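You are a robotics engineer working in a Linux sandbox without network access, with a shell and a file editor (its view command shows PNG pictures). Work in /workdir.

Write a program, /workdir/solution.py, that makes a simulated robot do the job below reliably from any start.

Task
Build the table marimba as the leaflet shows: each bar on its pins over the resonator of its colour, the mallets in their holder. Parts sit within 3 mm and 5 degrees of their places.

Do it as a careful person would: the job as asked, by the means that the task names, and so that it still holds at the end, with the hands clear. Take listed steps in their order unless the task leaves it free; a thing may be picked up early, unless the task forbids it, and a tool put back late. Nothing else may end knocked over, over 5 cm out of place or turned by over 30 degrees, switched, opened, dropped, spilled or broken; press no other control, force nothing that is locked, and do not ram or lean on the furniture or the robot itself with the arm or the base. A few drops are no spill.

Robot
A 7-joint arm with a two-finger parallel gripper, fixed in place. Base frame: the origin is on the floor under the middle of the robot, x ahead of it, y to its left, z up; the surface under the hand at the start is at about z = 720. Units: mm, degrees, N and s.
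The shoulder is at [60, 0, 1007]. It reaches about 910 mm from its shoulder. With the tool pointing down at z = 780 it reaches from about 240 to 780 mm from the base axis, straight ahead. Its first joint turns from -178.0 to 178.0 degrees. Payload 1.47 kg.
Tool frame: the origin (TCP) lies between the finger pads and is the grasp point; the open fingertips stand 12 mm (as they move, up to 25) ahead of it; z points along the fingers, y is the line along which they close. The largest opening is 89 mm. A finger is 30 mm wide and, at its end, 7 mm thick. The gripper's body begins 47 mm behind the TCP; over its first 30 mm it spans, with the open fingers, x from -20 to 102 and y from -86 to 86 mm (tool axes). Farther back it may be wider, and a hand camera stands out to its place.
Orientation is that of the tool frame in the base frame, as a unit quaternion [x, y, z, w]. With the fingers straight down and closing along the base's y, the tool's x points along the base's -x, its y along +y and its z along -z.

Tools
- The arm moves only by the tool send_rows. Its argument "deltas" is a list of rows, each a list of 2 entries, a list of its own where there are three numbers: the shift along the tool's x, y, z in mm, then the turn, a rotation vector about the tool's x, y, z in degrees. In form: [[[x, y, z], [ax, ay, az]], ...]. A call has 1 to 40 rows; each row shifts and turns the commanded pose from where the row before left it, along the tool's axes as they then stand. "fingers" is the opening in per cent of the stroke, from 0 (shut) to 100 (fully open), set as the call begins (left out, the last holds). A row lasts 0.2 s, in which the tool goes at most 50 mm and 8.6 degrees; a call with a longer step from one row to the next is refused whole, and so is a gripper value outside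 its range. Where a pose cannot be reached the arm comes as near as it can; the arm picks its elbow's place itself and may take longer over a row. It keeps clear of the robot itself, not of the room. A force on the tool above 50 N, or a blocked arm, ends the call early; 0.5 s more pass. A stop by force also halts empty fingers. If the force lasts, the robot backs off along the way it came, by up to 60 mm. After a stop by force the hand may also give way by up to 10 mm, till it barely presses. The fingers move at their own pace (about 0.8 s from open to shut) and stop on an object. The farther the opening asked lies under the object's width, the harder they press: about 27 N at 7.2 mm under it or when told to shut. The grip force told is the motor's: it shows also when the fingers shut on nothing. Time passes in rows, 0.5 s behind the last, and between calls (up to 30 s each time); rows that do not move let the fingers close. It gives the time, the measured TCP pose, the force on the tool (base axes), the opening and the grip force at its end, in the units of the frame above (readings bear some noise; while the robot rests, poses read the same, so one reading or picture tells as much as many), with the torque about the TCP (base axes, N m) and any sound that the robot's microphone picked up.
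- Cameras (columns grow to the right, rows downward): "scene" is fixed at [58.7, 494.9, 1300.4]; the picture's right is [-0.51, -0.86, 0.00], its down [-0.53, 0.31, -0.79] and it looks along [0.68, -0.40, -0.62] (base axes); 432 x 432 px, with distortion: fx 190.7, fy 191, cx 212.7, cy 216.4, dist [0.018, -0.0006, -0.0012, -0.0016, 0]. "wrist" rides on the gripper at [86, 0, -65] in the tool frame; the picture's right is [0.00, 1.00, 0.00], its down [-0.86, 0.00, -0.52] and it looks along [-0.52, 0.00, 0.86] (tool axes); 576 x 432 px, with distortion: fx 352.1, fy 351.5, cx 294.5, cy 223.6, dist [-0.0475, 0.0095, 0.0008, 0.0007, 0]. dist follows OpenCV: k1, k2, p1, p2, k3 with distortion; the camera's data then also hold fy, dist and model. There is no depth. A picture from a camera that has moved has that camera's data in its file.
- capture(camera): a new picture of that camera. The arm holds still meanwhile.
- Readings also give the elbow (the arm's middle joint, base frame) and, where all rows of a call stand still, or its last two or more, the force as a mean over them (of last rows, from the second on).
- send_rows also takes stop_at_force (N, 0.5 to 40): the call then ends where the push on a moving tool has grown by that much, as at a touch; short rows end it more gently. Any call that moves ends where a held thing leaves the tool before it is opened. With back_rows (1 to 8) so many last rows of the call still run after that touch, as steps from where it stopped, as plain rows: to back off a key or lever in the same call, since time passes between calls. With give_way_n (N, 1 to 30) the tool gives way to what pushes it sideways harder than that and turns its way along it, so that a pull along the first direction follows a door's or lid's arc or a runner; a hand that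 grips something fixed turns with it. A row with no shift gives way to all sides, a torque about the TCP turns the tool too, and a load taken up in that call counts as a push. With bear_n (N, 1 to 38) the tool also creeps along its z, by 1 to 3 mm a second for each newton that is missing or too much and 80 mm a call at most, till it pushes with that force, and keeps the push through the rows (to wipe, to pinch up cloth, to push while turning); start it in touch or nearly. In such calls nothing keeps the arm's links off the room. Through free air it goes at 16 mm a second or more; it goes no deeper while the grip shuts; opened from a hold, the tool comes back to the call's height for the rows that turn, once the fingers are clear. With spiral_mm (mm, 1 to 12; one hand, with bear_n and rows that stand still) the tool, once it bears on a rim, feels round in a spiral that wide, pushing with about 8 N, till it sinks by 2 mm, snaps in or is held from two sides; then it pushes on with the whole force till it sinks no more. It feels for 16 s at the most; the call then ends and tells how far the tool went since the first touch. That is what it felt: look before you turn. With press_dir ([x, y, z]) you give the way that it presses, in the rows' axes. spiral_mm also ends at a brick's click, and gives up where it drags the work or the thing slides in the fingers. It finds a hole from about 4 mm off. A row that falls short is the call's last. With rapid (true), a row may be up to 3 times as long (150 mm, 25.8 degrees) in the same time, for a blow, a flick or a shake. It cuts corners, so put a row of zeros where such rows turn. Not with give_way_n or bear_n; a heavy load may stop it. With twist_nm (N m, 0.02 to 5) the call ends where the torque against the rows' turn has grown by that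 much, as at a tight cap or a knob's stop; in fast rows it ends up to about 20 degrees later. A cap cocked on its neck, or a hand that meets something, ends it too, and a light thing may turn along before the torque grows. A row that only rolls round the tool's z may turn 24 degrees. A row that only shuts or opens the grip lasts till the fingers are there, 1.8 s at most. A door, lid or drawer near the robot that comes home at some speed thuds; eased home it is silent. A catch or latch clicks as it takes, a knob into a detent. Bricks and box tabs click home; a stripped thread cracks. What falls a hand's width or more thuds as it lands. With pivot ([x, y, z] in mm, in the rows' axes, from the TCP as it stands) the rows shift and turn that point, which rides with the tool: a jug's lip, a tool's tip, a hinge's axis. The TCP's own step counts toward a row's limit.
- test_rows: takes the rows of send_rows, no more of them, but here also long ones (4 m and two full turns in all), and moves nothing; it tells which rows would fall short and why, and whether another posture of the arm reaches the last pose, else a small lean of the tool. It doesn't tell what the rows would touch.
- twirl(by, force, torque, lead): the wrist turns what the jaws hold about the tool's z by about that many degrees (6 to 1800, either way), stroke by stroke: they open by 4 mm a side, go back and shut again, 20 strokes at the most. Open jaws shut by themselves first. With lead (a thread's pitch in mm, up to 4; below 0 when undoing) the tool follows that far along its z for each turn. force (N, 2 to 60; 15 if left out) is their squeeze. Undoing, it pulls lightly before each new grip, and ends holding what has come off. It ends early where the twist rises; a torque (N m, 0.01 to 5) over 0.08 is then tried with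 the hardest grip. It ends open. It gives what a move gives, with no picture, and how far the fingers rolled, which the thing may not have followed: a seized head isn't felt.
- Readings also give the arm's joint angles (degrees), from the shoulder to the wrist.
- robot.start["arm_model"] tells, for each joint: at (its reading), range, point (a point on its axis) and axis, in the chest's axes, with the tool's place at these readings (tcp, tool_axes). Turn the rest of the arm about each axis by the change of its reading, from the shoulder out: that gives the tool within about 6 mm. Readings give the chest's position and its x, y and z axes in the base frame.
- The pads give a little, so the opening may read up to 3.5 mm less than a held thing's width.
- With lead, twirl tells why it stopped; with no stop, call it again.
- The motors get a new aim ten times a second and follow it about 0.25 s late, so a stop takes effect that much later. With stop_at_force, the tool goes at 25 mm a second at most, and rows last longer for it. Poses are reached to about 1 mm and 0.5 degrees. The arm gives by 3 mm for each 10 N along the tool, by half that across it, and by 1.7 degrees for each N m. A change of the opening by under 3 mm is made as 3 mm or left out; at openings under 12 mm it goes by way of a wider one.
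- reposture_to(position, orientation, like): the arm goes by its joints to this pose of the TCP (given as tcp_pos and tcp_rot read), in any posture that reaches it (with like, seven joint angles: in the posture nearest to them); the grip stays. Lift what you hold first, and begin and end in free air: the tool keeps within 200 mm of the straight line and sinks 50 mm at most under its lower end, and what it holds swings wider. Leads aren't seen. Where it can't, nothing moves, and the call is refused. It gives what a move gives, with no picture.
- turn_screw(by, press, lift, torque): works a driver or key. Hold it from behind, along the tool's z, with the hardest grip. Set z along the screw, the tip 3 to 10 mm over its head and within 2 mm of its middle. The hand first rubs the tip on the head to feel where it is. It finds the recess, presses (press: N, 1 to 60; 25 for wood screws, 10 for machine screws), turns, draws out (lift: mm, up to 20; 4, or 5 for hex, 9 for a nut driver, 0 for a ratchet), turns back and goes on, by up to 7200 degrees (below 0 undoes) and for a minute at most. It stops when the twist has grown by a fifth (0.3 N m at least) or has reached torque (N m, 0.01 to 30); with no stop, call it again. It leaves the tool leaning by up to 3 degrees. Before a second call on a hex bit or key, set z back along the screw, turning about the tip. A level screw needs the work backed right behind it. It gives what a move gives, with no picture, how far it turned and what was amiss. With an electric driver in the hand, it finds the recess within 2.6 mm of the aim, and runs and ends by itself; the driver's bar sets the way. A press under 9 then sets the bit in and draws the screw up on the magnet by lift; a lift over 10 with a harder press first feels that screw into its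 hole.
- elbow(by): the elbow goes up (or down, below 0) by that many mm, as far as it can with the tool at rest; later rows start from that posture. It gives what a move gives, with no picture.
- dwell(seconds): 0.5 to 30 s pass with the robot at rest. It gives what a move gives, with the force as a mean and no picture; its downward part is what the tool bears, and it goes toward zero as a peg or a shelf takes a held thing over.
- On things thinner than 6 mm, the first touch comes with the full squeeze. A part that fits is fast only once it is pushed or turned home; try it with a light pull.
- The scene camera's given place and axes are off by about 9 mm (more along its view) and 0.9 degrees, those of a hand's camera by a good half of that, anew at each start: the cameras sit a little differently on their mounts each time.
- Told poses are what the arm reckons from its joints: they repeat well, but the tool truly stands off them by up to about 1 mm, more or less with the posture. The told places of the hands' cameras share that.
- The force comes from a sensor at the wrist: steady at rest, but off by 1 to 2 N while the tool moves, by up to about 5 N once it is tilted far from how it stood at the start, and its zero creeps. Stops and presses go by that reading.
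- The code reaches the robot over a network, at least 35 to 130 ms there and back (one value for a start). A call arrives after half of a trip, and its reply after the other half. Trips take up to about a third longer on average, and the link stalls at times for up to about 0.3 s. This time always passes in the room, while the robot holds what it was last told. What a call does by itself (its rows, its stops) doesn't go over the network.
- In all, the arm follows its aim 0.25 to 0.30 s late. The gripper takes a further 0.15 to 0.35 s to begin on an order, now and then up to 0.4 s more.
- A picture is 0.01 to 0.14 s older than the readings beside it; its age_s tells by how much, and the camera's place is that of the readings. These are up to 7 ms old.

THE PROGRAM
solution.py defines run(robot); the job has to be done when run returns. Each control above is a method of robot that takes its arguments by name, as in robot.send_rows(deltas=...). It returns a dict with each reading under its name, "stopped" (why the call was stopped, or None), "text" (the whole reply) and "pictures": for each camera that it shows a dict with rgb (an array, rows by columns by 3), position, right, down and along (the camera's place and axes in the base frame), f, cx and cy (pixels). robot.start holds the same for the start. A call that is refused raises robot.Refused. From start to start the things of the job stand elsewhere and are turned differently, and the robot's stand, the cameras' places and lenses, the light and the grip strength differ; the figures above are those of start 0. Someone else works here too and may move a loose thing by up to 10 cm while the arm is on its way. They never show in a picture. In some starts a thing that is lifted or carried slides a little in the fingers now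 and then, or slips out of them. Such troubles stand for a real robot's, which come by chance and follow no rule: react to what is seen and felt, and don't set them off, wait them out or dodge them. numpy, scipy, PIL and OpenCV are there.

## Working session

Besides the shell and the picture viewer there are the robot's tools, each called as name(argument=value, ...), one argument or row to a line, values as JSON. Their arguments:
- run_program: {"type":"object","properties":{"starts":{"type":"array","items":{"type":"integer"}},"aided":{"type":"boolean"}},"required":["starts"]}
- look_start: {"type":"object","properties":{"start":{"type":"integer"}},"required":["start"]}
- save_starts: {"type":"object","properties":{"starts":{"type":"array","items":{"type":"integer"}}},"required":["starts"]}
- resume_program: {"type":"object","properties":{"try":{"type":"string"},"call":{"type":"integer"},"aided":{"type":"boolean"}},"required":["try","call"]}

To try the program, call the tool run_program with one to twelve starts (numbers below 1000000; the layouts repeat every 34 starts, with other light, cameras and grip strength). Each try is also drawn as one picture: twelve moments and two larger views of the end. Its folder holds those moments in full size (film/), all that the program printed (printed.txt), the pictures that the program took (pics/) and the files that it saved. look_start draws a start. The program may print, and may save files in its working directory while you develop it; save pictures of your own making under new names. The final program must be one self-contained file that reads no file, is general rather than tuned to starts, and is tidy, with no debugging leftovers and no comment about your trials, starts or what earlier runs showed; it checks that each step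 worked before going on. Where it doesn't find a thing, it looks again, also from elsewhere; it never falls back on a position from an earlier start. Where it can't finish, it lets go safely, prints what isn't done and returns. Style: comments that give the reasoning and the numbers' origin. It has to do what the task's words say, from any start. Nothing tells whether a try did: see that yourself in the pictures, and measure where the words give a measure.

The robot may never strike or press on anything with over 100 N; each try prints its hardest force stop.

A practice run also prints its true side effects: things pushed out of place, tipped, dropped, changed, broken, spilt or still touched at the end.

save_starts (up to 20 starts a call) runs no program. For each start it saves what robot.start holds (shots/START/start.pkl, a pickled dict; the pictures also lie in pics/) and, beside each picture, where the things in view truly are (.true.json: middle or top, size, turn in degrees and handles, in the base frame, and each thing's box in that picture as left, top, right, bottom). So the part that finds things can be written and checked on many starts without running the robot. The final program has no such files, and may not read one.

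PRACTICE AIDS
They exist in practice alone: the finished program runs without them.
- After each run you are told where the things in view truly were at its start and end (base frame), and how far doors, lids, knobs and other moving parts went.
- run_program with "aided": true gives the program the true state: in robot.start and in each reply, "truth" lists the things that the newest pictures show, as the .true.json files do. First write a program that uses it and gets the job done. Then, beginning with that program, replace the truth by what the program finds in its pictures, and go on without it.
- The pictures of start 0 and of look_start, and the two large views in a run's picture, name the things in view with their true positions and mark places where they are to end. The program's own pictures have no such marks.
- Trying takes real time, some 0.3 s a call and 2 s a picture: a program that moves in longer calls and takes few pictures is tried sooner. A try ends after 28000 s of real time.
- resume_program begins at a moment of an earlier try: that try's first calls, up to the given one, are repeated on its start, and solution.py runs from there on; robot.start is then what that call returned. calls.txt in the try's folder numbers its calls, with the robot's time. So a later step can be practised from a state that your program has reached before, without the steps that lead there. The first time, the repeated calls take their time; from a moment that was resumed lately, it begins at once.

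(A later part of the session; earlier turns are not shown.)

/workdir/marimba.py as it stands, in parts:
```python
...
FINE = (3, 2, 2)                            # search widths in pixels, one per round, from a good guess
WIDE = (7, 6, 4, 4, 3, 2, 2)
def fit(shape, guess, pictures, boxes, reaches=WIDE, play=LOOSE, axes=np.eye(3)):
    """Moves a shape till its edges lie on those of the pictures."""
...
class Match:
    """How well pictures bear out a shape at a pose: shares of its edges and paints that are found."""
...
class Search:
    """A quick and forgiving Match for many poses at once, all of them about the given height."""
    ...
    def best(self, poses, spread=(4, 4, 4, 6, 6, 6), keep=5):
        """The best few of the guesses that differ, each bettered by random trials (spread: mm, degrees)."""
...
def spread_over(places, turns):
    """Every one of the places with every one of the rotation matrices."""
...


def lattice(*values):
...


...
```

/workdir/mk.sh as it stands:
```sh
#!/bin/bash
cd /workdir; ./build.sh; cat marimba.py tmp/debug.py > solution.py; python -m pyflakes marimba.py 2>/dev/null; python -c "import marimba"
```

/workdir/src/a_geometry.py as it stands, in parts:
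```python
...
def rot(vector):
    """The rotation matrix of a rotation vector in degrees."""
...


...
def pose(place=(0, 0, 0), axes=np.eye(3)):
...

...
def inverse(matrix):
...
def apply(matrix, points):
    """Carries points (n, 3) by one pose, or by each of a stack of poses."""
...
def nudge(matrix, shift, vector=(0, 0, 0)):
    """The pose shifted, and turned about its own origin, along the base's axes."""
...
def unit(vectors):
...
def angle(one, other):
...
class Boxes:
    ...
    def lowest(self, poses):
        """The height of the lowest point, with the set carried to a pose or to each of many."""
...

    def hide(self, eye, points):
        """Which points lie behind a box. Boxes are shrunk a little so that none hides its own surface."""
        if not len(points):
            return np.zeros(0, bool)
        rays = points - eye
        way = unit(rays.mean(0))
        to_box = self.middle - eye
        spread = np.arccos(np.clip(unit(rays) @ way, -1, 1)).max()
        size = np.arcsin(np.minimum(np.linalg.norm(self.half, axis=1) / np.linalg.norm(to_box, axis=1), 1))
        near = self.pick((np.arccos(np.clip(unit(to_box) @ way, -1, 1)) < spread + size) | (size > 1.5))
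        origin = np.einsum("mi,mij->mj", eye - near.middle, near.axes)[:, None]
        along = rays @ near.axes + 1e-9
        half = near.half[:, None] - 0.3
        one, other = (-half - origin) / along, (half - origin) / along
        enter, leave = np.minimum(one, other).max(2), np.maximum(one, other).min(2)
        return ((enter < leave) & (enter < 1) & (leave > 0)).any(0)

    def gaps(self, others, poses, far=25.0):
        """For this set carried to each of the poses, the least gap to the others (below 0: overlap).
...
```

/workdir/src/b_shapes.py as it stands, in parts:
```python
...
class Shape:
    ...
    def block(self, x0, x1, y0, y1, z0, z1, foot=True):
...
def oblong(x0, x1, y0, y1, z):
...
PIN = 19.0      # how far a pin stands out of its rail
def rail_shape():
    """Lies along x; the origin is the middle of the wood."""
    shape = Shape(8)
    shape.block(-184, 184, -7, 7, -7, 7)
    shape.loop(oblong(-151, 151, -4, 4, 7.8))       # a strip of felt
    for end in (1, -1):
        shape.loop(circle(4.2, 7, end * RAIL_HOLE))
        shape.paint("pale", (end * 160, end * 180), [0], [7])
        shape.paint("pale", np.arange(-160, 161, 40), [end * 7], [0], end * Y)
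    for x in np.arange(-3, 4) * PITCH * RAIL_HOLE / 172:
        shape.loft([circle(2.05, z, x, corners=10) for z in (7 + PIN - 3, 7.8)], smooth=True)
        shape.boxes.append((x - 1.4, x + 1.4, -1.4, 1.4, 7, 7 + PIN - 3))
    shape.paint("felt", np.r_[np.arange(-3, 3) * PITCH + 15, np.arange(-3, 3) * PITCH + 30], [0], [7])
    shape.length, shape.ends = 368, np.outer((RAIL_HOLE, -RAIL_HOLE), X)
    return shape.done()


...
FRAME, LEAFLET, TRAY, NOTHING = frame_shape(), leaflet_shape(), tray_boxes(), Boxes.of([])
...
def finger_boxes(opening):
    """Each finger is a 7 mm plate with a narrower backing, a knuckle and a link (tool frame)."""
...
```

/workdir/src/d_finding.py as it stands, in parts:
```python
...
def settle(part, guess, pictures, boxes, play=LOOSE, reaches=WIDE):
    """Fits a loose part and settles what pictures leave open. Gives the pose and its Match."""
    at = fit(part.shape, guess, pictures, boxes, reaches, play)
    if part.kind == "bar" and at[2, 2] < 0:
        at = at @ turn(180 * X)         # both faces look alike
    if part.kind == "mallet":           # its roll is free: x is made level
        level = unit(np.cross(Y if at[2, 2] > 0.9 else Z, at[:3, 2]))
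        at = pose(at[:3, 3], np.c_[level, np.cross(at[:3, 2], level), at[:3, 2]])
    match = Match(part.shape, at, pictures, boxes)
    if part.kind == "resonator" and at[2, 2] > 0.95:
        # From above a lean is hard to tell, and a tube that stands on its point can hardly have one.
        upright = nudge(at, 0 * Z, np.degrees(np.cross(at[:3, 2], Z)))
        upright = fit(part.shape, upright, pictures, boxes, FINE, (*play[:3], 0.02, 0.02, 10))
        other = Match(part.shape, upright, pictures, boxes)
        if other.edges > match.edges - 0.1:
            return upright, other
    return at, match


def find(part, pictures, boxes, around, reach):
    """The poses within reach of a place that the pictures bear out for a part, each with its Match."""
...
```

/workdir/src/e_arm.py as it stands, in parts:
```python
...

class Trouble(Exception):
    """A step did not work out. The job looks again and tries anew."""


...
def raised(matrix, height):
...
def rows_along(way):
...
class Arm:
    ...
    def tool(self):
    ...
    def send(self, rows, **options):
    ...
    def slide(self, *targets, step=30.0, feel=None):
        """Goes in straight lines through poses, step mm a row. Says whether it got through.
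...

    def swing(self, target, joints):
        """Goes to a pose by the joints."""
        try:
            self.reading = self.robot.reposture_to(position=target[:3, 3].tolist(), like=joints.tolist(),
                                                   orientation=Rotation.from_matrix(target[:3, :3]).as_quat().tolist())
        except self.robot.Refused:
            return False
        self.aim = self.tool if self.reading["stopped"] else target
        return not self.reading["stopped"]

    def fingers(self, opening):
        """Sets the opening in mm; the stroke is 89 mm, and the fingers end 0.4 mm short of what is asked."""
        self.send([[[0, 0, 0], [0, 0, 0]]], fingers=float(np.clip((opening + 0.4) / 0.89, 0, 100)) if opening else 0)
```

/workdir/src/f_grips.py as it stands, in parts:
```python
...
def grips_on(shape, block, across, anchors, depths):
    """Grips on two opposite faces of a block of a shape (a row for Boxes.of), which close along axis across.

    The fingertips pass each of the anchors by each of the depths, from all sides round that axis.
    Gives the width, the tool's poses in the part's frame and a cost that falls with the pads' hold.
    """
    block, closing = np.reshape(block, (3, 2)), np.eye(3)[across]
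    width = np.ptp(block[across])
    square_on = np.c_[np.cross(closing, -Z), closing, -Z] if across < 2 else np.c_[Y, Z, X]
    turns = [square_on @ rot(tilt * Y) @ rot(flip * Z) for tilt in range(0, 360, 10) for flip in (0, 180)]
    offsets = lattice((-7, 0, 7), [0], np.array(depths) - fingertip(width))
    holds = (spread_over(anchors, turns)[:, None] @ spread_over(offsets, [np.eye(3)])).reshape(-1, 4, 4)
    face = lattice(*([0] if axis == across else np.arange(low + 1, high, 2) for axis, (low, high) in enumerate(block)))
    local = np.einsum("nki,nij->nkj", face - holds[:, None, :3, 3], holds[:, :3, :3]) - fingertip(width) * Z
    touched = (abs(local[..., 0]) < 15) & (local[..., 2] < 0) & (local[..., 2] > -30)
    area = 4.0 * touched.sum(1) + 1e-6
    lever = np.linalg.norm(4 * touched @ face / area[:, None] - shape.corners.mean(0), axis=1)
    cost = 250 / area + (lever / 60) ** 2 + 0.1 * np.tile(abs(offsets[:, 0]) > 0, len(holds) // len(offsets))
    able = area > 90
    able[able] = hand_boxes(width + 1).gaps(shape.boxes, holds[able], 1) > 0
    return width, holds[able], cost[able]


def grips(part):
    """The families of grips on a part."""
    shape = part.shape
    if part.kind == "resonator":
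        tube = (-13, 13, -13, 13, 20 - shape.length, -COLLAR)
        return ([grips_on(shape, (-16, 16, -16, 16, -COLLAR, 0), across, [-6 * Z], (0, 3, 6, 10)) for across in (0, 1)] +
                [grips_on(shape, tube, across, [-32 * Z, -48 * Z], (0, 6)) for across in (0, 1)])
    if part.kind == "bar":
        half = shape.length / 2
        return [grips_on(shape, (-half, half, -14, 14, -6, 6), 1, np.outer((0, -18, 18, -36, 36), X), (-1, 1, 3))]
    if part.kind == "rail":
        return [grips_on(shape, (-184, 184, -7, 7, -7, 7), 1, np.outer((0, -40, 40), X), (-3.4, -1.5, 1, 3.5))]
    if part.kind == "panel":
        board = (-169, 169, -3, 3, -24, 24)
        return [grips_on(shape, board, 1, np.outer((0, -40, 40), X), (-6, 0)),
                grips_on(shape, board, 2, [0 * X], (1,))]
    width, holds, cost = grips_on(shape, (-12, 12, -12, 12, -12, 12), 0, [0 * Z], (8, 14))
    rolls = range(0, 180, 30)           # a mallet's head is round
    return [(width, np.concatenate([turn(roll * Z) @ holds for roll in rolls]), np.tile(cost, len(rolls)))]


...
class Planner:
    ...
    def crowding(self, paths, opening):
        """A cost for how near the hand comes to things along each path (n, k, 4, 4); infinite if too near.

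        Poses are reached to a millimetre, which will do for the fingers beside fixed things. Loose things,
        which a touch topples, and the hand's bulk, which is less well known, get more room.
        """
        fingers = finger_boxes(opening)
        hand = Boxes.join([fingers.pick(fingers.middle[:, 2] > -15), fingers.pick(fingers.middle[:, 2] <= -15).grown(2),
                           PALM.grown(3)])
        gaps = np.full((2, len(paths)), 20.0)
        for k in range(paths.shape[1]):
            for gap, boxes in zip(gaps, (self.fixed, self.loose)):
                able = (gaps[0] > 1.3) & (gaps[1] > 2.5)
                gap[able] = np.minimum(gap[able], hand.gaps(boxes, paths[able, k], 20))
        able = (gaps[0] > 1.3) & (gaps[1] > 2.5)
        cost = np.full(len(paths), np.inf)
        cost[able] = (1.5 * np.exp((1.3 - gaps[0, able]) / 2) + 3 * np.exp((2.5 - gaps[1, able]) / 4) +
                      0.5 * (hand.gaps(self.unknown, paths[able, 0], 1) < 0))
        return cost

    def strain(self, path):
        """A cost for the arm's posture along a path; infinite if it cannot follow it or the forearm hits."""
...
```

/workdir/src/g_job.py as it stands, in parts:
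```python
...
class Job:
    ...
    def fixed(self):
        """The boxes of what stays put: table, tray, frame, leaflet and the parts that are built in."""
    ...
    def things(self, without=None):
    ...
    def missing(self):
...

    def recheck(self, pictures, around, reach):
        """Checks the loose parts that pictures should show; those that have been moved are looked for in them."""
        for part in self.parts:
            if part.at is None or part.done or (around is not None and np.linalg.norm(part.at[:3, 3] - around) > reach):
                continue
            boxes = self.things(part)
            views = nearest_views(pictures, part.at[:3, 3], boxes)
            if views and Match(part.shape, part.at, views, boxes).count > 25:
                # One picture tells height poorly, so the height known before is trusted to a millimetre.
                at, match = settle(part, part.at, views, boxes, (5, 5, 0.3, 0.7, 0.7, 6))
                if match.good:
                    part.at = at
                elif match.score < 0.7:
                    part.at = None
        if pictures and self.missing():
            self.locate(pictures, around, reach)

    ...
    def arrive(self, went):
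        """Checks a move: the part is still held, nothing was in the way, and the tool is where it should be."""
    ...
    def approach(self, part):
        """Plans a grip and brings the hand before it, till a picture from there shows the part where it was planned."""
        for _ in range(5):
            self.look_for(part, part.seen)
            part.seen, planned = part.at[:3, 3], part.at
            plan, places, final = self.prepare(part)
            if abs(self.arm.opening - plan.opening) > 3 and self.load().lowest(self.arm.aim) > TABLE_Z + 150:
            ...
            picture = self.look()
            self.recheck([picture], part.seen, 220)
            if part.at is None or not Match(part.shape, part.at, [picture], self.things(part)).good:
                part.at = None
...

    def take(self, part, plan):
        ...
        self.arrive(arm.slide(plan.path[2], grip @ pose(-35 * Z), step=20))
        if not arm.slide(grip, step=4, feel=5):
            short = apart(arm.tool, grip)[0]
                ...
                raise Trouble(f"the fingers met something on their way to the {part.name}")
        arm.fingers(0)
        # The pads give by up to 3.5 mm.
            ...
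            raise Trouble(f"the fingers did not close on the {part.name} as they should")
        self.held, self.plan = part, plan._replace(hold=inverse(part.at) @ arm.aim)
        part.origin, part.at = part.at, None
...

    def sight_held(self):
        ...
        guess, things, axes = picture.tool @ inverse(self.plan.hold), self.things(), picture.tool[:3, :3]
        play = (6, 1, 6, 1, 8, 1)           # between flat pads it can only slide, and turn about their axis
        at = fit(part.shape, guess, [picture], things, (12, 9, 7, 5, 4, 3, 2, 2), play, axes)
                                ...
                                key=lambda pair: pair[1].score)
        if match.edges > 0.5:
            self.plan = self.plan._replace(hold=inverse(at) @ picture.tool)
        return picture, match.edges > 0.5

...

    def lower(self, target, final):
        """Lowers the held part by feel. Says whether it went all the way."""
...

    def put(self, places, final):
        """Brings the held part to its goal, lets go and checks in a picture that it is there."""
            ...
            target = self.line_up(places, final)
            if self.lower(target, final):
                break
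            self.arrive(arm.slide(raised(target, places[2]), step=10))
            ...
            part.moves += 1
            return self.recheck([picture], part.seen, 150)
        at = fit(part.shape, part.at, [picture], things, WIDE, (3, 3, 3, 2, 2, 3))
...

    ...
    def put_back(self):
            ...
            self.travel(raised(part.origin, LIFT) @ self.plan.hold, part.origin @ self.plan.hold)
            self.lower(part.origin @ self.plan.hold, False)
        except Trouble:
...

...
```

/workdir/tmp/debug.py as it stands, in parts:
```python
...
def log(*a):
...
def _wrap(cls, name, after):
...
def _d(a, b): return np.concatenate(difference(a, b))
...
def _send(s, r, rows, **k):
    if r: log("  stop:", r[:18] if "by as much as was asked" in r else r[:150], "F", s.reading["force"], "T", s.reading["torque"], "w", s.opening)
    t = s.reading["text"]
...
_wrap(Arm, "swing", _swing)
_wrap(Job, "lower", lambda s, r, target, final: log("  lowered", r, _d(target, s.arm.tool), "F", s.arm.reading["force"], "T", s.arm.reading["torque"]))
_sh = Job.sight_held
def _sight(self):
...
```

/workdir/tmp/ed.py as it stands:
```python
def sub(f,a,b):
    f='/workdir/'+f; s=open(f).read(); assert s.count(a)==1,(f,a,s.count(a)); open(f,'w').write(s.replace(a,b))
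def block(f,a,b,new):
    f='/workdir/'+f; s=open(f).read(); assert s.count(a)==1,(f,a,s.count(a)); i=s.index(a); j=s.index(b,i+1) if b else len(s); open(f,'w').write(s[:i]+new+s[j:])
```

```bash
cd /workdir && export OMP_NUM_THREADS=1 OPENBLAS_NUM_THREADS=1 && python - <<'E'
import sys; sys.path.insert(0,'tmp')
from ed import *
b='src/b_shapes.py'
sub(b,"oblong(-151, 151, -4, 4, 7.8)","oblong(-151, 151, -4, 4, 7.6)")
sub(b,"for z in (7 + PIN - 3, 7.8)], smooth=True)","for z in (6 + PIN, 7.6)], smooth=True)")
sub(b,"-1.4, 1.4, 7, 7 + PIN - 3))","-1.4, 1.4, 7, 6 + PIN))")
a='src/a_geometry.py'
sub(a,'''    def hide(self, eye, points):''','''    def tops_near(self, point, within):
        """The heights of the boxes that reach within so many mm of a point, seen from above."""
        span = np.einsum("mij,mj->mi", abs(self.axes), self.half)
        return (self.middle + span)[(abs(self.middle - point) < span + within)[:, :2].all(1), 2]

    def hide(self, eye, points):''')
d='src/d_finding.py'
block(d,'''    if part.kind == "resonator" and at[2, 2] > 0.95:''','''    return at, match


def find(''','''    # What seems nearly level most likely is level and rests on what is under it. From above, the lean of a
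    # tube on its point is hardest to tell, but it can hardly have one.
    axis = abs(at[2, :3]).argmax()
    up = at[:3, axis] * np.sign(at[2, axis])
    if part.kind != "mallet" and angle(up, Z) < (18 if part.kind == "resonator" and axis == 2 else 3):
        level = nudge(at, 0 * Z, angle(up, Z) * unit(np.cross(up, Z)))
        steps = boxes.tops_near(at[:3, 3], part.shape.length / 2) - part.shape.boxes.lowest(level)
        step = min(steps, key=abs, default=9)
        rests = abs(step) < 2.5
        level = fit(part.shape, nudge(level, rests * step * Z), pictures, boxes, FINE,
                    (*play[:2], 0.03 if rests else play[2], 0.02, 0.02, 10))
        other = Match(part.shape, level, pictures, boxes)
        if other.edges > match.edges - 0.1:
            return level, other
''')
f='src/f_grips.py'
sub(f,"able = area > 90","able = area > 50")
sub(f,"np.outer((0, -18, 18, -36, 36), X), (-1, 1, 3))]","np.outer((0, -18, 18, -36, 36), X),\n                         (-3.8, -1, 1, 3))]")
block(f,'''        Poses are reached to a millimetre, which will do''','''        fingers = finger_boxes(opening)''','''        The fingers go by feel, so at a price they may come close to fixed things. Loose things, which a
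        touch topples, and the hand's bulk, which is less well known, get more room.
        """
''')
block(f,'''                able = (gaps[0] > 1.3) & (gaps[1] > 2.5)
                gap[able]''','''        return cost

    def strain''','''                able = (gaps[0] > 0.3) & (gaps[1] > 2.5)
                gap[able] = np.minimum(gap[able], hand.gaps(boxes, paths[able, k], 20))
        able = (gaps[0] > 0.3) & (gaps[1] > 2.5)
        cost = np.full(len(paths), np.inf)
        cost[able] = (1.5 * np.exp((1.3 - gaps[0, able]) / 2) + 4 * (gaps[0, able] < 1.3) +
                      3 * np.exp((2.5 - gaps[1, able]) / 4) + 0.5 * (hand.gaps(self.unknown, paths[able, 0], 1) < 0))
''')
e='src/e_arm.py'
sub(e,'''    def swing(self, target, joints):''','''    def press(self, seconds, **manner):
        """Bears straight down with 8 N, then eases off: the arm gives by 2.4 mm under that force."""
        self.send([STILL] * round(seconds / 0.2), bear_n=8, press_dir=(-Z @ self.aim[:3, :3]).tolist(), **manner)
        self.aim = self.tool
        if self.reading["force"][2] > 5:
            self.send(rows_along([self.aim, raised(self.aim, 2)]))

    def swing(self, target, joints):''')
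sub(e,"self.send([[[0, 0, 0], [0, 0, 0]]], fingers=","self.send([STILL], fingers=")
sub(e,'''

class Trouble(''','''
STILL = [[0, 0, 0], [0, 0, 0]]


class Trouble(''')
g='src/g_job.py'
block(g,'''            if views and Match(part.shape, part.at, views, boxes).count > 25:''','''        if pictures and self.missing():''','''            match = Match(part.shape, part.at, views, boxes) if views else None
            if match and match.count > 25 and (part is closely or not match.good):
                # One picture tells height poorly, so the height known before is trusted to a millimetre.
                at, match = settle(part, part.at, views, boxes, (5, 5, 0.3, 0.7, 0.7, 6))
                if match.good:
                    part.at = at
                elif match.score < 0.7:
                    part.at = None
''')
sub(g,'''    def recheck(self, pictures, around, reach):
        """Checks the loose parts that pictures should show; those that have been moved are looked for in them."""''','''    def recheck(self, pictures, around, reach, closely=None):
        """Checks the loose parts that pictures should show; those that have been moved are looked for in them.

        The part to be checked closely is measured anew even if it seems to be where it was.
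        """''')
sub(g,"self.recheck([picture], part.seen, 220)","self.recheck([picture], part.seen, 220, part)")
sub(g,"return self.recheck([picture], part.seen, 150)","return self.recheck([picture], part.seen, 150, part)")
block(g,'''        if not arm.slide(grip, step=4, feel=5):''','''        arm.fingers(0)''','''        # Fingertips that are to end just over something go on till they touch it: that gives the deepest hold.
        by_touch = finger_boxes(plan.width).gaps(self.fixed(), grip @ pose(1.5 * Z))[0] < 0
        if not arm.slide(grip @ pose(2 * by_touch * Z), step=4, feel=5):
            short = -apply(inverse(grip), arm.tool[:3, 3])[2]
            if short > 2:
                arm.slide(plan.path[3], step=15)
                part.at = None
                raise Trouble(f"the fingers met something on their way to the {part.name}")
''')
sub(g,"plan._replace(hold=inverse(part.at) @ arm.aim)","plan._replace(hold=inverse(part.at) @ arm.tool)")
block(g,'''        play = (6, 1, 6, 1, 8, 1) ''','''        if match.edges > 0.5:''','''
        def fitted(start, reaches, play, bonus=0.0):
            at = fit(part.shape, start, [picture], things, reaches, play, axes)
            return Match(part.shape, at, [picture], things, within=1.2).edges + bonus, at

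        # One picture leaves depth and pitch vague, so unless it clearly says otherwise the part is as it was taken.
        sliding = (6, 1, 6, 1, 8, 1)        # between flat pads it can only slide, and turn about their axis
        fits = [fitted(guess, (6,) + WIDE[2:], (0.4, 0.5, 0.4, 0.3, 0.3, 0.3), 0.07), fitted(guess, (12, 9) + WIDE, sliding)]
        if max(score for score, _ in fits) < 0.75:
            pad = picture.tool @ pose(18 * Z)
            slips = spread_over(lattice(range(-12, 13, 3), [0], range(-15, 10, 3)),
                                [rot(by * Y) for by in np.arange(-40, 41, 2.5)])
            search = Search(part.shape, [picture], NOTHING, guess[2, 3])
            fits += [fitted(at, WIDE, sliding) for at in search.best(pad @ slips @ inverse(pad) @ guess, (0.7,) * 6)[0]]
        score, at = max(fits, key=lambda pair: pair[0])
''')
sub(g,'''        if match.edges > 0.5:
            self.plan = self.plan._replace(hold=inverse(at) @ picture.tool)
        return picture, match.edges > 0.5''','''        if score > 0.55:
            self.plan = self.plan._replace(hold=inverse(at) @ picture.tool)
        return picture, score > 0.55''')
block(g,'''    def lower(self, target, final):''','''    def put(''','''    def lower(self, target):
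        """Lowers the held part till it touches, or is as low as it is to go."""
        arm, drop = self.arm, self.plan.drop
        above = arm.aim[2, 3] - target[2, 3]
        end = raised(target, drop or -4)
        arm.slide(raised(target, above - 2), step=3)
        if above - drop < 14 or arm.slide(raised(end, 10), step=4.5, feel=7):
            arm.slide(end, step=2, feel=6)
        self.arrive(True)

    def work_in(self, target, search):
        """Helps a part that has stuck on its way in. Says whether it is home.

        On a taper it needs only a push and a hand that gives way; on a rim the hand has to search.
        """
        arm = self.arm
        for manner in [{"give_way_n": 2}] + search * [{"spiral_mm": 3}]:
            # A part that has missed its hole stands 11 mm too high at the least.
            left = arm.tool[2, 3] - target[2, 3] - self.plan.drop
            if left > 4:
                arm.press(min(1.5 + left / 12, 8), **manner)
                self.arrive(True)
        left = arm.tool[2, 3] - target[2, 3] - self.plan.drop
        if self.plan.drop and left < -1:
            arm.slide(raised(arm.aim, -left), step=4)
        return left < 4

''')
sub(g,'''            if self.lower(target, final):
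                break''','''            self.lower(target)
            if not final or self.work_in(target, attempt > 0):
                break''')
sub(g,"self.lower(part.origin @ self.plan.hold, False)","self.lower(part.origin @ self.plan.hold)")
t='tmp/debug.py'
block(t,'_wrap(Job, "lower"','_sh = Job','''_wrap(Job, "lower", lambda s, r, target: log("  lowered", _d(target, s.arm.tool), "F", s.arm.reading["force"], "T", s.arm.reading["torque"]))
_wrap(Arm, "press", lambda s, r, t, **k: log("  PRESS", k, s.tool[:3, 3], "F", s.reading["force"]))
_wrap(Job, "work_in", lambda s, r, target, search: r or log("  NOT IN", _d(target, s.arm.tool)))
''')
sub(t,'''    if r: log("  stop:"''','''    if r and "by as much as was asked" not in r: log("  stop:"''')
E
./mk.sh
```

```text
(no output)
```

run_program(
  starts=[20],
)

```text
start 20: the program ran to its end; ended at 909 s after 518 calls; force stops 0; side effects: none; picture: runs/012_start20/film.png
truly, at the start (base frame, mm): red resonator middle [640.0, 310.0, 781.0], turned -90.0 degrees; red marimba bar middle [493.0, -300.0, 742.0], turned -90.0 degrees; orange resonator middle [640.0, -245.0, 777.0], turned -90.0 degrees; orange marimba bar middle [516.0, 245.0, 742.0], turned -80.0 degrees; yellow resonator middle [698.0, 438.0, 773.0], turned -164.0 degrees; yellow marimba bar middle [509.0, 327.0, 742.0], turned -84.0 degrees; green resonator middle [677.0, -365.0, 769.0], turned 1.0 degrees; green marimba bar middle [493.0, -245.0, 742.0], turned -90.0 degrees; teal resonator middle [700.0, 288.0, 765.0], turned 177.0 degrees; teal marimba bar middle [478.0, 472.0, 736.0], turned 155.0 degrees; blue resonator middle [693.0, -286.0, 761.0], turned 133.0 degrees; blue marimba bar middle [527.0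, -348.0, 742.0], turned 89.0 degrees; purple resonator middle [640.0, 365.0, 757.0], turned -90.0 degrees; purple marimba bar middle [378.0, 331.0, 726.0], turned -179.0 degrees; inlaid front panel middle [501.0, 10.0, 753.0], turned -90.0 degrees; pin rail middle [457.0, 10.0, 745.0], turned -90.0 degrees
truly, at the end (base frame, mm): red marimba bar middle [626.0, 151.0, 870.0], turned -90.0 degrees; orange marimba bar middle [627.0, 106.0, 870.0], turned -90.0 degrees; yellow resonator middle [626.0, 61.0, 813.0], turned -90.0 degrees; yellow marimba bar middle [626.0, 61.0, 870.0], turned -90.0 degrees; green resonator middle [625.0, 16.0, 817.0], turned -180.0 degrees; green marimba bar middle [627.0, 15.0, 870.0], turned -90.0 degrees; teal resonator middle [626.0, -30.0, 821.0], turned -90.0 degrees; teal marimba bar middle [627.0, -30.0, 870.0], turned 90.0 degrees; blue resonator middle [626.0, -74.0, 825.0], turned 90.0 degrees; blue marimba bar middle [626.0, -74.0, 870.0], turned 90.0 degrees; purple resonator middle [625.0, -119.0, 829.0], turned 90.0 degrees; purple marimba bar middle [628.0, -119.0, 870.0], turned 90.0 degrees; inlaid front panel middle [559.0, 15.0, 820.0], turned -90.0 degrees; pin rail middle [586.0, 15.0, 866.0], turned 94.0 degrees; marimba mallet middle [650.0, -182.0, 856.0], turned -44.0 degrees; pin rail middle [666.0, 16.0, 866.0], turned -93.0 degrees
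green resonator: the green resonator did not stay in its place
mallet: the mallet did not stay in its place
mallet: the mallet has slid too far in the fingers
mallet: the mallet did not stay in its place
mallet: the mallet does not go in
mallet: the hand finds no room to take the mallet
mallet: the hand finds no room to take the mallet
Stopped: the next step would cover what is missing
Not done: mallet
```

```bash
cd /workdir && sed 's/  */ /g' runs/012_start20/log.txt | grep -n "PRESS\|NOT IN\|!\|GREEN RES" | cut -c1-130 | head -40; sed 's/  */ /g' runs/012_start20/log.txt | awk '/MALLET/{f=1} f' | sed 's/ lag.*//' | grep -v "located\|approach:" | cut -c1-140 | head -64
```

```text
42:[145] GREEN RESONATOR [ 677. -365. 810.] cost 2.3 w32/46 tilt 10/10 drop 0 final True hold [ 0. -4.33 18.54]
52:[177] ! put the green resonator did not stay in its place
83:[273] GREEN RESONATOR [625. 12. 855.] cost 2.4 w32/46 tilt 0/0 drop 0 final True hold [ 0. 0. 18.92]
93:[304] PRESS {'give_way_n': 2} [622. 12.4 878. ] F [-0.2, -0.5, 5.0]
94:[304] NOT IN [ 0.31 0.49 6.56 0.14 -0.61 -0. ]
99:[318] PRESS {'give_way_n': 2} [620.1 12.2 877.1] F [0.2, -0.7, 4.0]
101:[326] PRESS {'spiral_mm': 3} [618.1 10.6 877.2] F [0.1, 0.2, 0.4]
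102:[326] NOT IN [-7.44 -0.84 5.94 1.65 -2.64 1.34]
107:[340] PRESS {'give_way_n': 2} [624. 13.8 877.2] F [-2.0, 0.3, 6.7]
108:[358] PRESS {'spiral_mm': 3} [623.7 14.5 877.1] F [1.0, -4.6, 5.2]
109:[358] NOT IN [ 1.02 4.63 5.81 -0.04 -0.83 -0.22]
226:[658] ! put the mallet did not stay in its place
233:[677] ! line_up the mallet has slid too far in the fingers
234:[677] ! put the mallet has slid too far in the fingers
251:[733] ! put the mallet did not stay in its place
263:[767] PRESS {'give_way_n': 2} [ 648.4 -189.1 962. ] F [-0.3, -0.2, 6.8]
264:[767] NOT IN [ 0.93 -0.79 24.15 0.36 0.04 0.03]
269:[777] PRESS {'give_way_n': 2} [ 646.9 -190.3 961.6] F [-0.5, -0.5, 5.5]
270:[795] PRESS {'spiral_mm': 3} [ 646.6 -187. 959.4] F [-0.9, -0.5, 5.4]
271:[795] NOT IN [-0.96 3.09 21.05 -0.09 0.39 -0.16]
280:[808] PRESS {'give_way_n': 2} [ 646.3 -179.4 959. ] F [-1.3, -1.4, 4.6]
281:[825] PRESS {'spiral_mm': 3} [ 645.7 -178.4 958.7] F [0.2, -3.7, 6.0]
282:[825] NOT IN [-2.69 -3.25 35.13 -0.85 -1. 0.47]
290:[844] PRESS {'give_way_n': 2} [ 650.7 -185.1 963.2] F [-1.0, -0.4, 5.0]
291:[862] PRESS {'spiral_mm': 3} [ 650.4 -182.9 963. ] F [0.2, -2.8, 5.6]
292:[862] NOT IN [ 0.67 1.92 37.82 -0.17 -0.98 -0.1 ]
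293:[862] ! put the mallet does not go in
294:[864] ! travel a move was cut short
308:[909] ! prepare the hand finds no room to take the mallet
309:[909] ! approach the hand finds no room to take the mallet
310:[909] ! prepare the hand finds no room to take the mallet
311:[909] ! approach the hand finds no room to take the mallet
[632] MALLET [ 640. -415. 877.] cost 1.9 w24/38 tilt 10/10 drop 0 final True hold [-1.7 0.98 11.11]
[638] pic 68
[646] took: width 23.2 25.7 F [-0.1, 0.1, -0.1]
[650] pic 69
[650] held: change [-0.07 0.16 -0.09 -0.38 -0.16 -0.06] edges 0.80 paint 0.86 n 55
[650] line True [ -1.64 1.12 -41.02] [ 0.36 -0.4 0.06] frame [-1.01 0.93 -0.05 0. ]
[655] lowered [ 0.96 0.19 0.56 0.06 -0.04 0.04] F [-0.1, 0.0, 1.3] T [0.0, 0.02, -0.01]
[658] pic 70
[658] placed: edges 0.89 paint 1.00 n 41 [ 3.77 2.83 0.88 -1.66 0.73 0.36]
[658] ! put the mallet did not stay in its place
[658] MALLET [ 567. -412. 876.] cost 4.8 w24/38 tilt 1/0 drop 0 final True hold [ 0. 0. 11.28]
[663] pic 71
[670] took: width 23.6 26.2 F [0.0, 0.0, -0.2]
[677] pic 72
[677] held: change [-3.06 0.38 3.5 -1.75 -2.6 -0.25] edges 0.76 paint 1.00 n 37
[677] ! line_up the mallet has slid too far in the fingers
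[677] ! put the mallet has slid too far in the fingers
[689] lowered [ 0.62 -0.45 -3.55 -0.1 0.09 0.17] F [0.0, -0.3, 0.9] T [0.01, -0.03, -0.01]
[692] MALLET [ 653. -180. 926.] cost 1.9 w24/38 tilt 2/0 drop 0 final True hold [ 0. 0. 11.28]
[700] pic 73
[702] pic 74
[706] pic 75
[706] MALLET [ 656. -173. 923.] cost 1.9 w24/38 tilt 5/0 drop 0 final True hold [ 0. 0. 11.28]
[714] pic 76
[721] took: width 23.2 25.7 F [-0.4, -0.4, -0.2]
[725] pic 77
[725] held: change [ 0.15 0.57 0.59 0.16 -0.31 0. ] edges 0.75 paint 1.00 n 55
[725] line True [ -1.19 2. -39.84] [-0.38 0.09 0.14] frame [-0.85 1.05 0.01 -0.02]
[730] lowered [ 0.45 -0.47 -1.3 0.23 -0.07 -0.02] F [-1.1, 0.1, 4.7] T [0.01, 0.13, -0.01]
[733] pic 78
[733] placed: edges 0.55 paint 0.50 n 45 [-1.18 -3.02 1.53 -0.34 -1.08 0.08]
[733] ! put the mallet did not stay in its place
[733] MALLET [ 567. -412. 872.] cost 1.9 w24/38 tilt 2/0 drop 0 final True hold [ 0. 0. 11.28]
[740] pic 79
[747] took: width 23.6 25.8 F [-0.1, 0.6, 0.2]
[751] pic 80
[751] held: change [-5.36 1.05 1.29 -1.5 2.32 -1.52] edges 0.61 paint 0.67 n 55
[759] pic 81
[759] held: change [-1.33 0.04 0.27 -2.12 -0.24 1.07] edges 0.74 paint 1.00 n 54
[759] line True [ -1.89 -0.2 -40.49] [-0.42 -2.09 1.13] frame [-0.8 1.15 0.18 -0.02]
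[762] lowered [ 0.73 -0.09 24.15 0.2 -0.28 0.02] F [-0.5, -0.2, 1.3] T [-0.04, -0.1, -0.01]
[767] PRESS {'give_way_n': 2} [ 648.4 -189.1 962. ] F [-0.3, -0.2, 6.8]
[767] NOT IN [ 0.93 -0.79 24.15 0.36 0.04 0.03]
[769] pic 82
[769] held: change [-1.09 -0.09 0.65 -0.08 2.16 -0.05] edges 0.84 paint 1.00 n 53
[769] line True [ -0.65 -0.92 -35.98] [ 1.97 -0.32 0.15] frame [-0.58 0.99 0.39 -0.01]
[772] lowered [-0.66 0.59 23.55 0.07 0.06 -0. ] F [-0.7, 0.3, 0.7] T [-0.07, -0.05, -0.03]
[777] PRESS {'give_way_n': 2} [ 646.9 -190.3 961.6] F [-0.5, -0.5, 5.5]
[795] PRESS {'spiral_mm': 3} [ 646.6 -187. 959.4] F [-0.9, -0.5, 5.4]
[795] NOT IN [-0.96 3.09 21.05 -0.09 0.39 -0.16]
[797] pic 83
[797] held: change [ 9.23 -0.36 -11.58 0.46 -0.38 -0.09] edges 0.84 paint 0.99 n 47
[798] pic 84
[798] held: change [ 4.48 0.13 -4.18 0.24 0.67 -0.06] edges 0.90 paint 1.00 n 46
[799] pic 85
[799] held: change [ 0.14 -0.01 -0.04 0.01 0.28 -0.02] edges 0.82 paint 1.00 n 46
[799] line True [ -0.12 2.47 -36.86] [ 0.43 -0.15 -0.79] frame [-0.66 0.96 0.28 -0.02]
[802] lowered [-1.19 -3.55 36.03 -0.44 -0.11 0.52] F [-2.1, -2.3, 1.5] T [-0.15, 0.01, -0.02]
[808] PRESS {'give_way_n': 2} [ 646.3 -179.4 959. ] F [-1.3, -1.4, 4.6]
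[825] PRESS {'spiral_mm': 3} [ 645.7 -178.4 958.7] F [0.2, -3.7, 6.0]
[825] NOT IN [-2.69 -3.25 35.13 -0.85 -1. 0.47]
[827] pic 86
[827] held: change [-2.81 0. 1.68 -0.12 7.9 -0.08] edges 0.90 paint 1.00 n 46
[829] swing False None [ -12. 32. 0. 56. -13. 92. -102.] [-17. 30. -3. 60. 8. 89. 71.]
```

```bash
cd /workdir && export OMP_NUM_THREADS=1 OPENBLAS_NUM_THREADS=1 && sed 's/  */ /g' runs/012_start20/log.txt | sed -n '42,53p;83,92p' | sed 's/ q \[.*//' | cut -c1-140; python tmp/pv.py 012 0.85 3 21 69 70 72 75 80
```

```text
[145] GREEN RESONATOR [ 677. -365. 810.] cost 2.3 w32/46 tilt 10/10 drop 0 final True hold [ 0. -4.33 18.54]
[153] pic 19 lag [ 0.47 0.06 0.73 0.1 -0.18 0.08]
[153] approach: moved [-0.2 0.32 0. -0. 0. -0.41]
[161] took: width 32.0 25.9 F [-0.3, -0.3, -0.7]
[167] pic 20 lag [0.59 0.58 0.12 0.2 0.04 0.03]
[167] held: change [ 0.6 0.36 -0.36 -0.17 0.95 -0.13] edges 0.86 paint 1.00 n 69
[167] line True [ -0.4 -1.02 -81.34] [-1.14 0.15 -0.13] frame [ 0.5 -0.22 0.15 -0.01]
[174] lowered [-0.28 0.08 1.53 0.2 -0.21 0.16] F [0.1, 0.8, 1.0] T [-0.02, 0.06, 0.01]
[177] pic 21 lag [-0.34 -0.11 -0.13 0.16 -0.2 0.13]
[177] placed: edges 0.93 paint 0.93 n 50 [ 0.09 -2.08 -2.56 0.2 -0.17 0.02]
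[177] ! put the green resonator did not stay in its place
[177] TEAL RESONATOR [700. 288. 802.] cost 2.1 w32/46 tilt 0/0 drop 0 final True hold [ 0. -7. 15.92]
[273] GREEN RESONATOR [625. 12. 855.] cost 2.4 w32/46 tilt 0/0 drop 0 final True hold [ 0. 0. 18.92]
[280] pic 31 lag [ 0.58 0.05 -0.3 -0.05 0.26 -0.1 ]
[280] approach: moved [ 0.27 0.12 -0.07 -0.22 0.14 -0.12]
[287] took: width 32.0 26.3 F [0.2, -0.3, -0.6]
[293] pic 32 lag [ 0.49 0.61 0.47 0.05 -0.17 -0.17]
[293] held: change [ 3.14 0.03 -4.45 0.22 1.09 -0.19] edges 0.89 paint 1.00 n 71
[294] pic 33 lag [ 0.02 0.35 0.3 0.06 -0.03 0.04]
[294] held: change [ 0.04 0.05 -0.05 0. 0.05 0. ] edges 0.89 paint 1.00 n 71
[294] line True [ -2.99 0.6 -81.41] [-0.1 0.02 -0.02] frame [-2.91 0.99 -0.07 0.02]
[301] lowered [ 0.31 0.29 6.76 0.14 -0.12 -0.01] F [-0.1, -0.5, 1.7] T [0.03, 0.0, 0.0]
```

View /workdir/tmp/o.png

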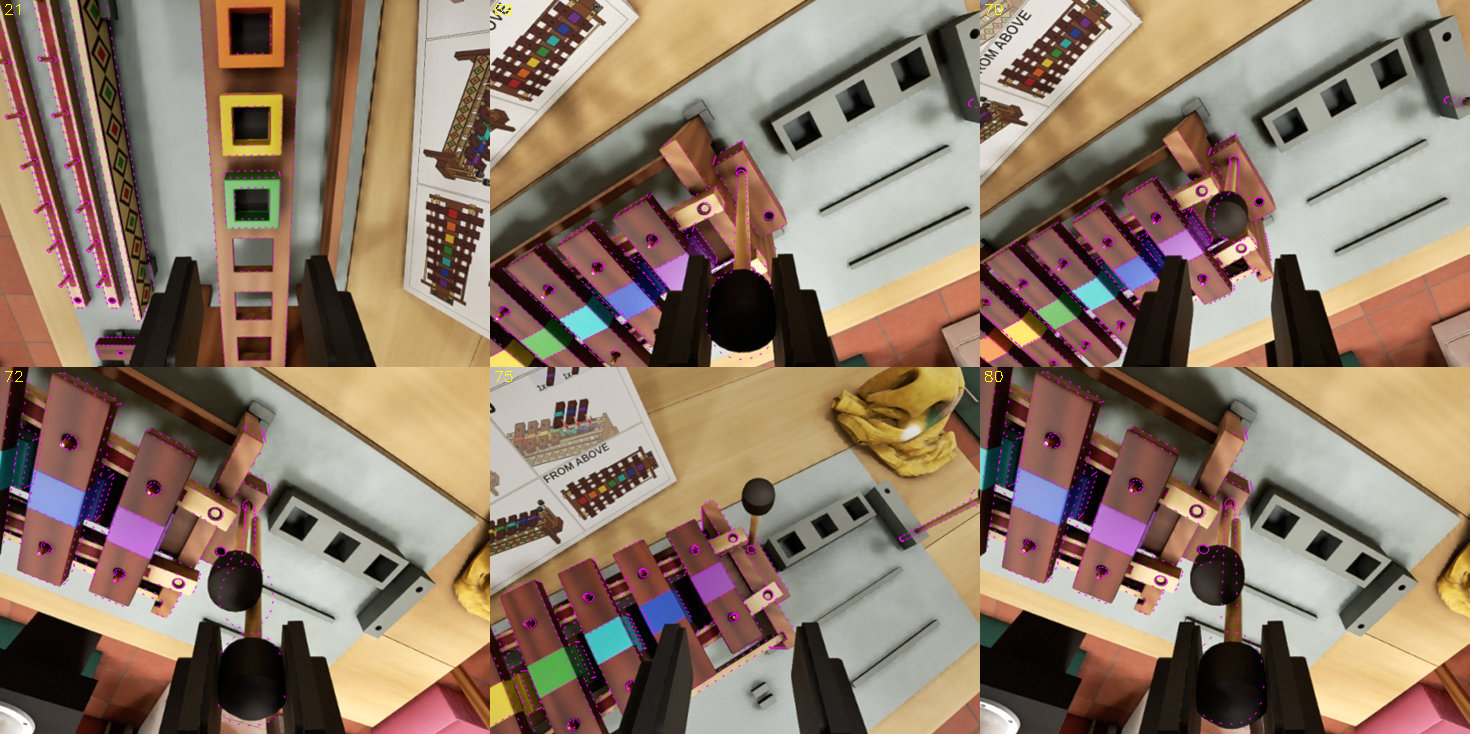

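```bash
cd /workdir && export OMP_NUM_THREADS=1 OPENBLAS_NUM_THREADS=1 && sed 's/  */ /g' runs/012_start20/log.txt | sed -n '93,118p' | sed 's/ q \[.*//' | cut -c1-140; python tmp/pv.py 012 1.3 2 31 33
```

```text
[304] PRESS {'give_way_n': 2} [622. 12.4 878. ] F [-0.2, -0.5, 5.0]
[304] NOT IN [ 0.31 0.49 6.56 0.14 -0.61 -0. ]
[307] pic 34 lag [ 0.08 0.32 -2.88 0.06 0.47 0.01]
[307] held: change [ 0.05 -0. -0.05 0.07 0.05 -0. ] edges 0.91 paint 1.00 n 71
[307] line True [ 0.85 0.19 -78.37] [-0.11 -0.54 -0.02] frame [ 0.94 0.56 -0.21 -0.01]
[310] lowered [-1.44 -0.24 62.14 -0.29 0.59 0.01] F [-2.3, -0.4, 0.6] T [-0.02, 0.21, 0.0]
[318] PRESS {'give_way_n': 2} [620.1 12.2 877.1] F [0.2, -0.7, 4.0]
[326] stop: stopped in row 10: it sank and bears again, or is held from two sides; the commanded pose is now the measured one F [0.1, 0.2, 0
[326] PRESS {'spiral_mm': 3} [618.1 10.6 877.2] F [0.1, 0.2, 0.4]
[326] NOT IN [-7.44 -0.84 5.94 1.65 -2.64 1.34]
[329] pic 35 lag [-0.02 -0. -0.45 0.05 0.06 -0.08]
[329] held: change [ 0.2 0.01 -0.45 -0.44 -0.07 0.24] edges 0.88 paint 1.00 n 71
[329] line True [ -1.9 -1.02 -80.72] [0.02 0.38 0.32] frame [-2.02 -0.77 0.27 0.01]
[332] lowered [ 0.02 3.03 57.41 0.2 -0.26 0.1 ] F [-0.2, 0.2, -0.2] T [0.05, 0.04, 0.0]
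[340] PRESS {'give_way_n': 2} [624. 13.8 877.2] F [-2.0, 0.3, 6.7]
[358] PRESS {'spiral_mm': 3} [623.7 14.5 877.1] F [1.0, -4.6, 5.2]
[358] NOT IN [ 1.02 4.63 5.81 -0.04 -0.83 -0.22]
[361] pic 36 lag [-1.52 2.72 -3.64 0.07 -0.1 -0.03]
[361] held: change [-0.01 -0.05 0.01 0.03 -0.01 -0.03] edges 0.91 paint 1.00 n 71
[361] line True [ 0.96 -2.17 -77.46] [-0.06 0.07 -0.02] frame [-0.61 0.56 -0.11 -0.02]
[367] lowered [-0.54 2.18 2.57 0.11 -0.31 0.15] F [2.7, -1.0, 0.6] T [-0.02, -0.04, -0.05]
[370] pic 37 lag [-1.84 3.39 -0.23 0.07 0.2 0.16]
[370] placed: edges 0.93 paint 1.00 n 57 [-0.84 0.37 -0.93 -0. -0.35 0.2 ]
[370] PANEL [501. 10. 753.] cost 0.7 w6/20 tilt 0/0 drop 0 final True hold [ 0. 0. 25.03]
[378] pic 38 lag [ 1.01 0.61 -0.04 -0.06 0.13 -0.21]
[378] approach: moved [ 0.33 -0.14 -0. -0. -0. -0.04]
```

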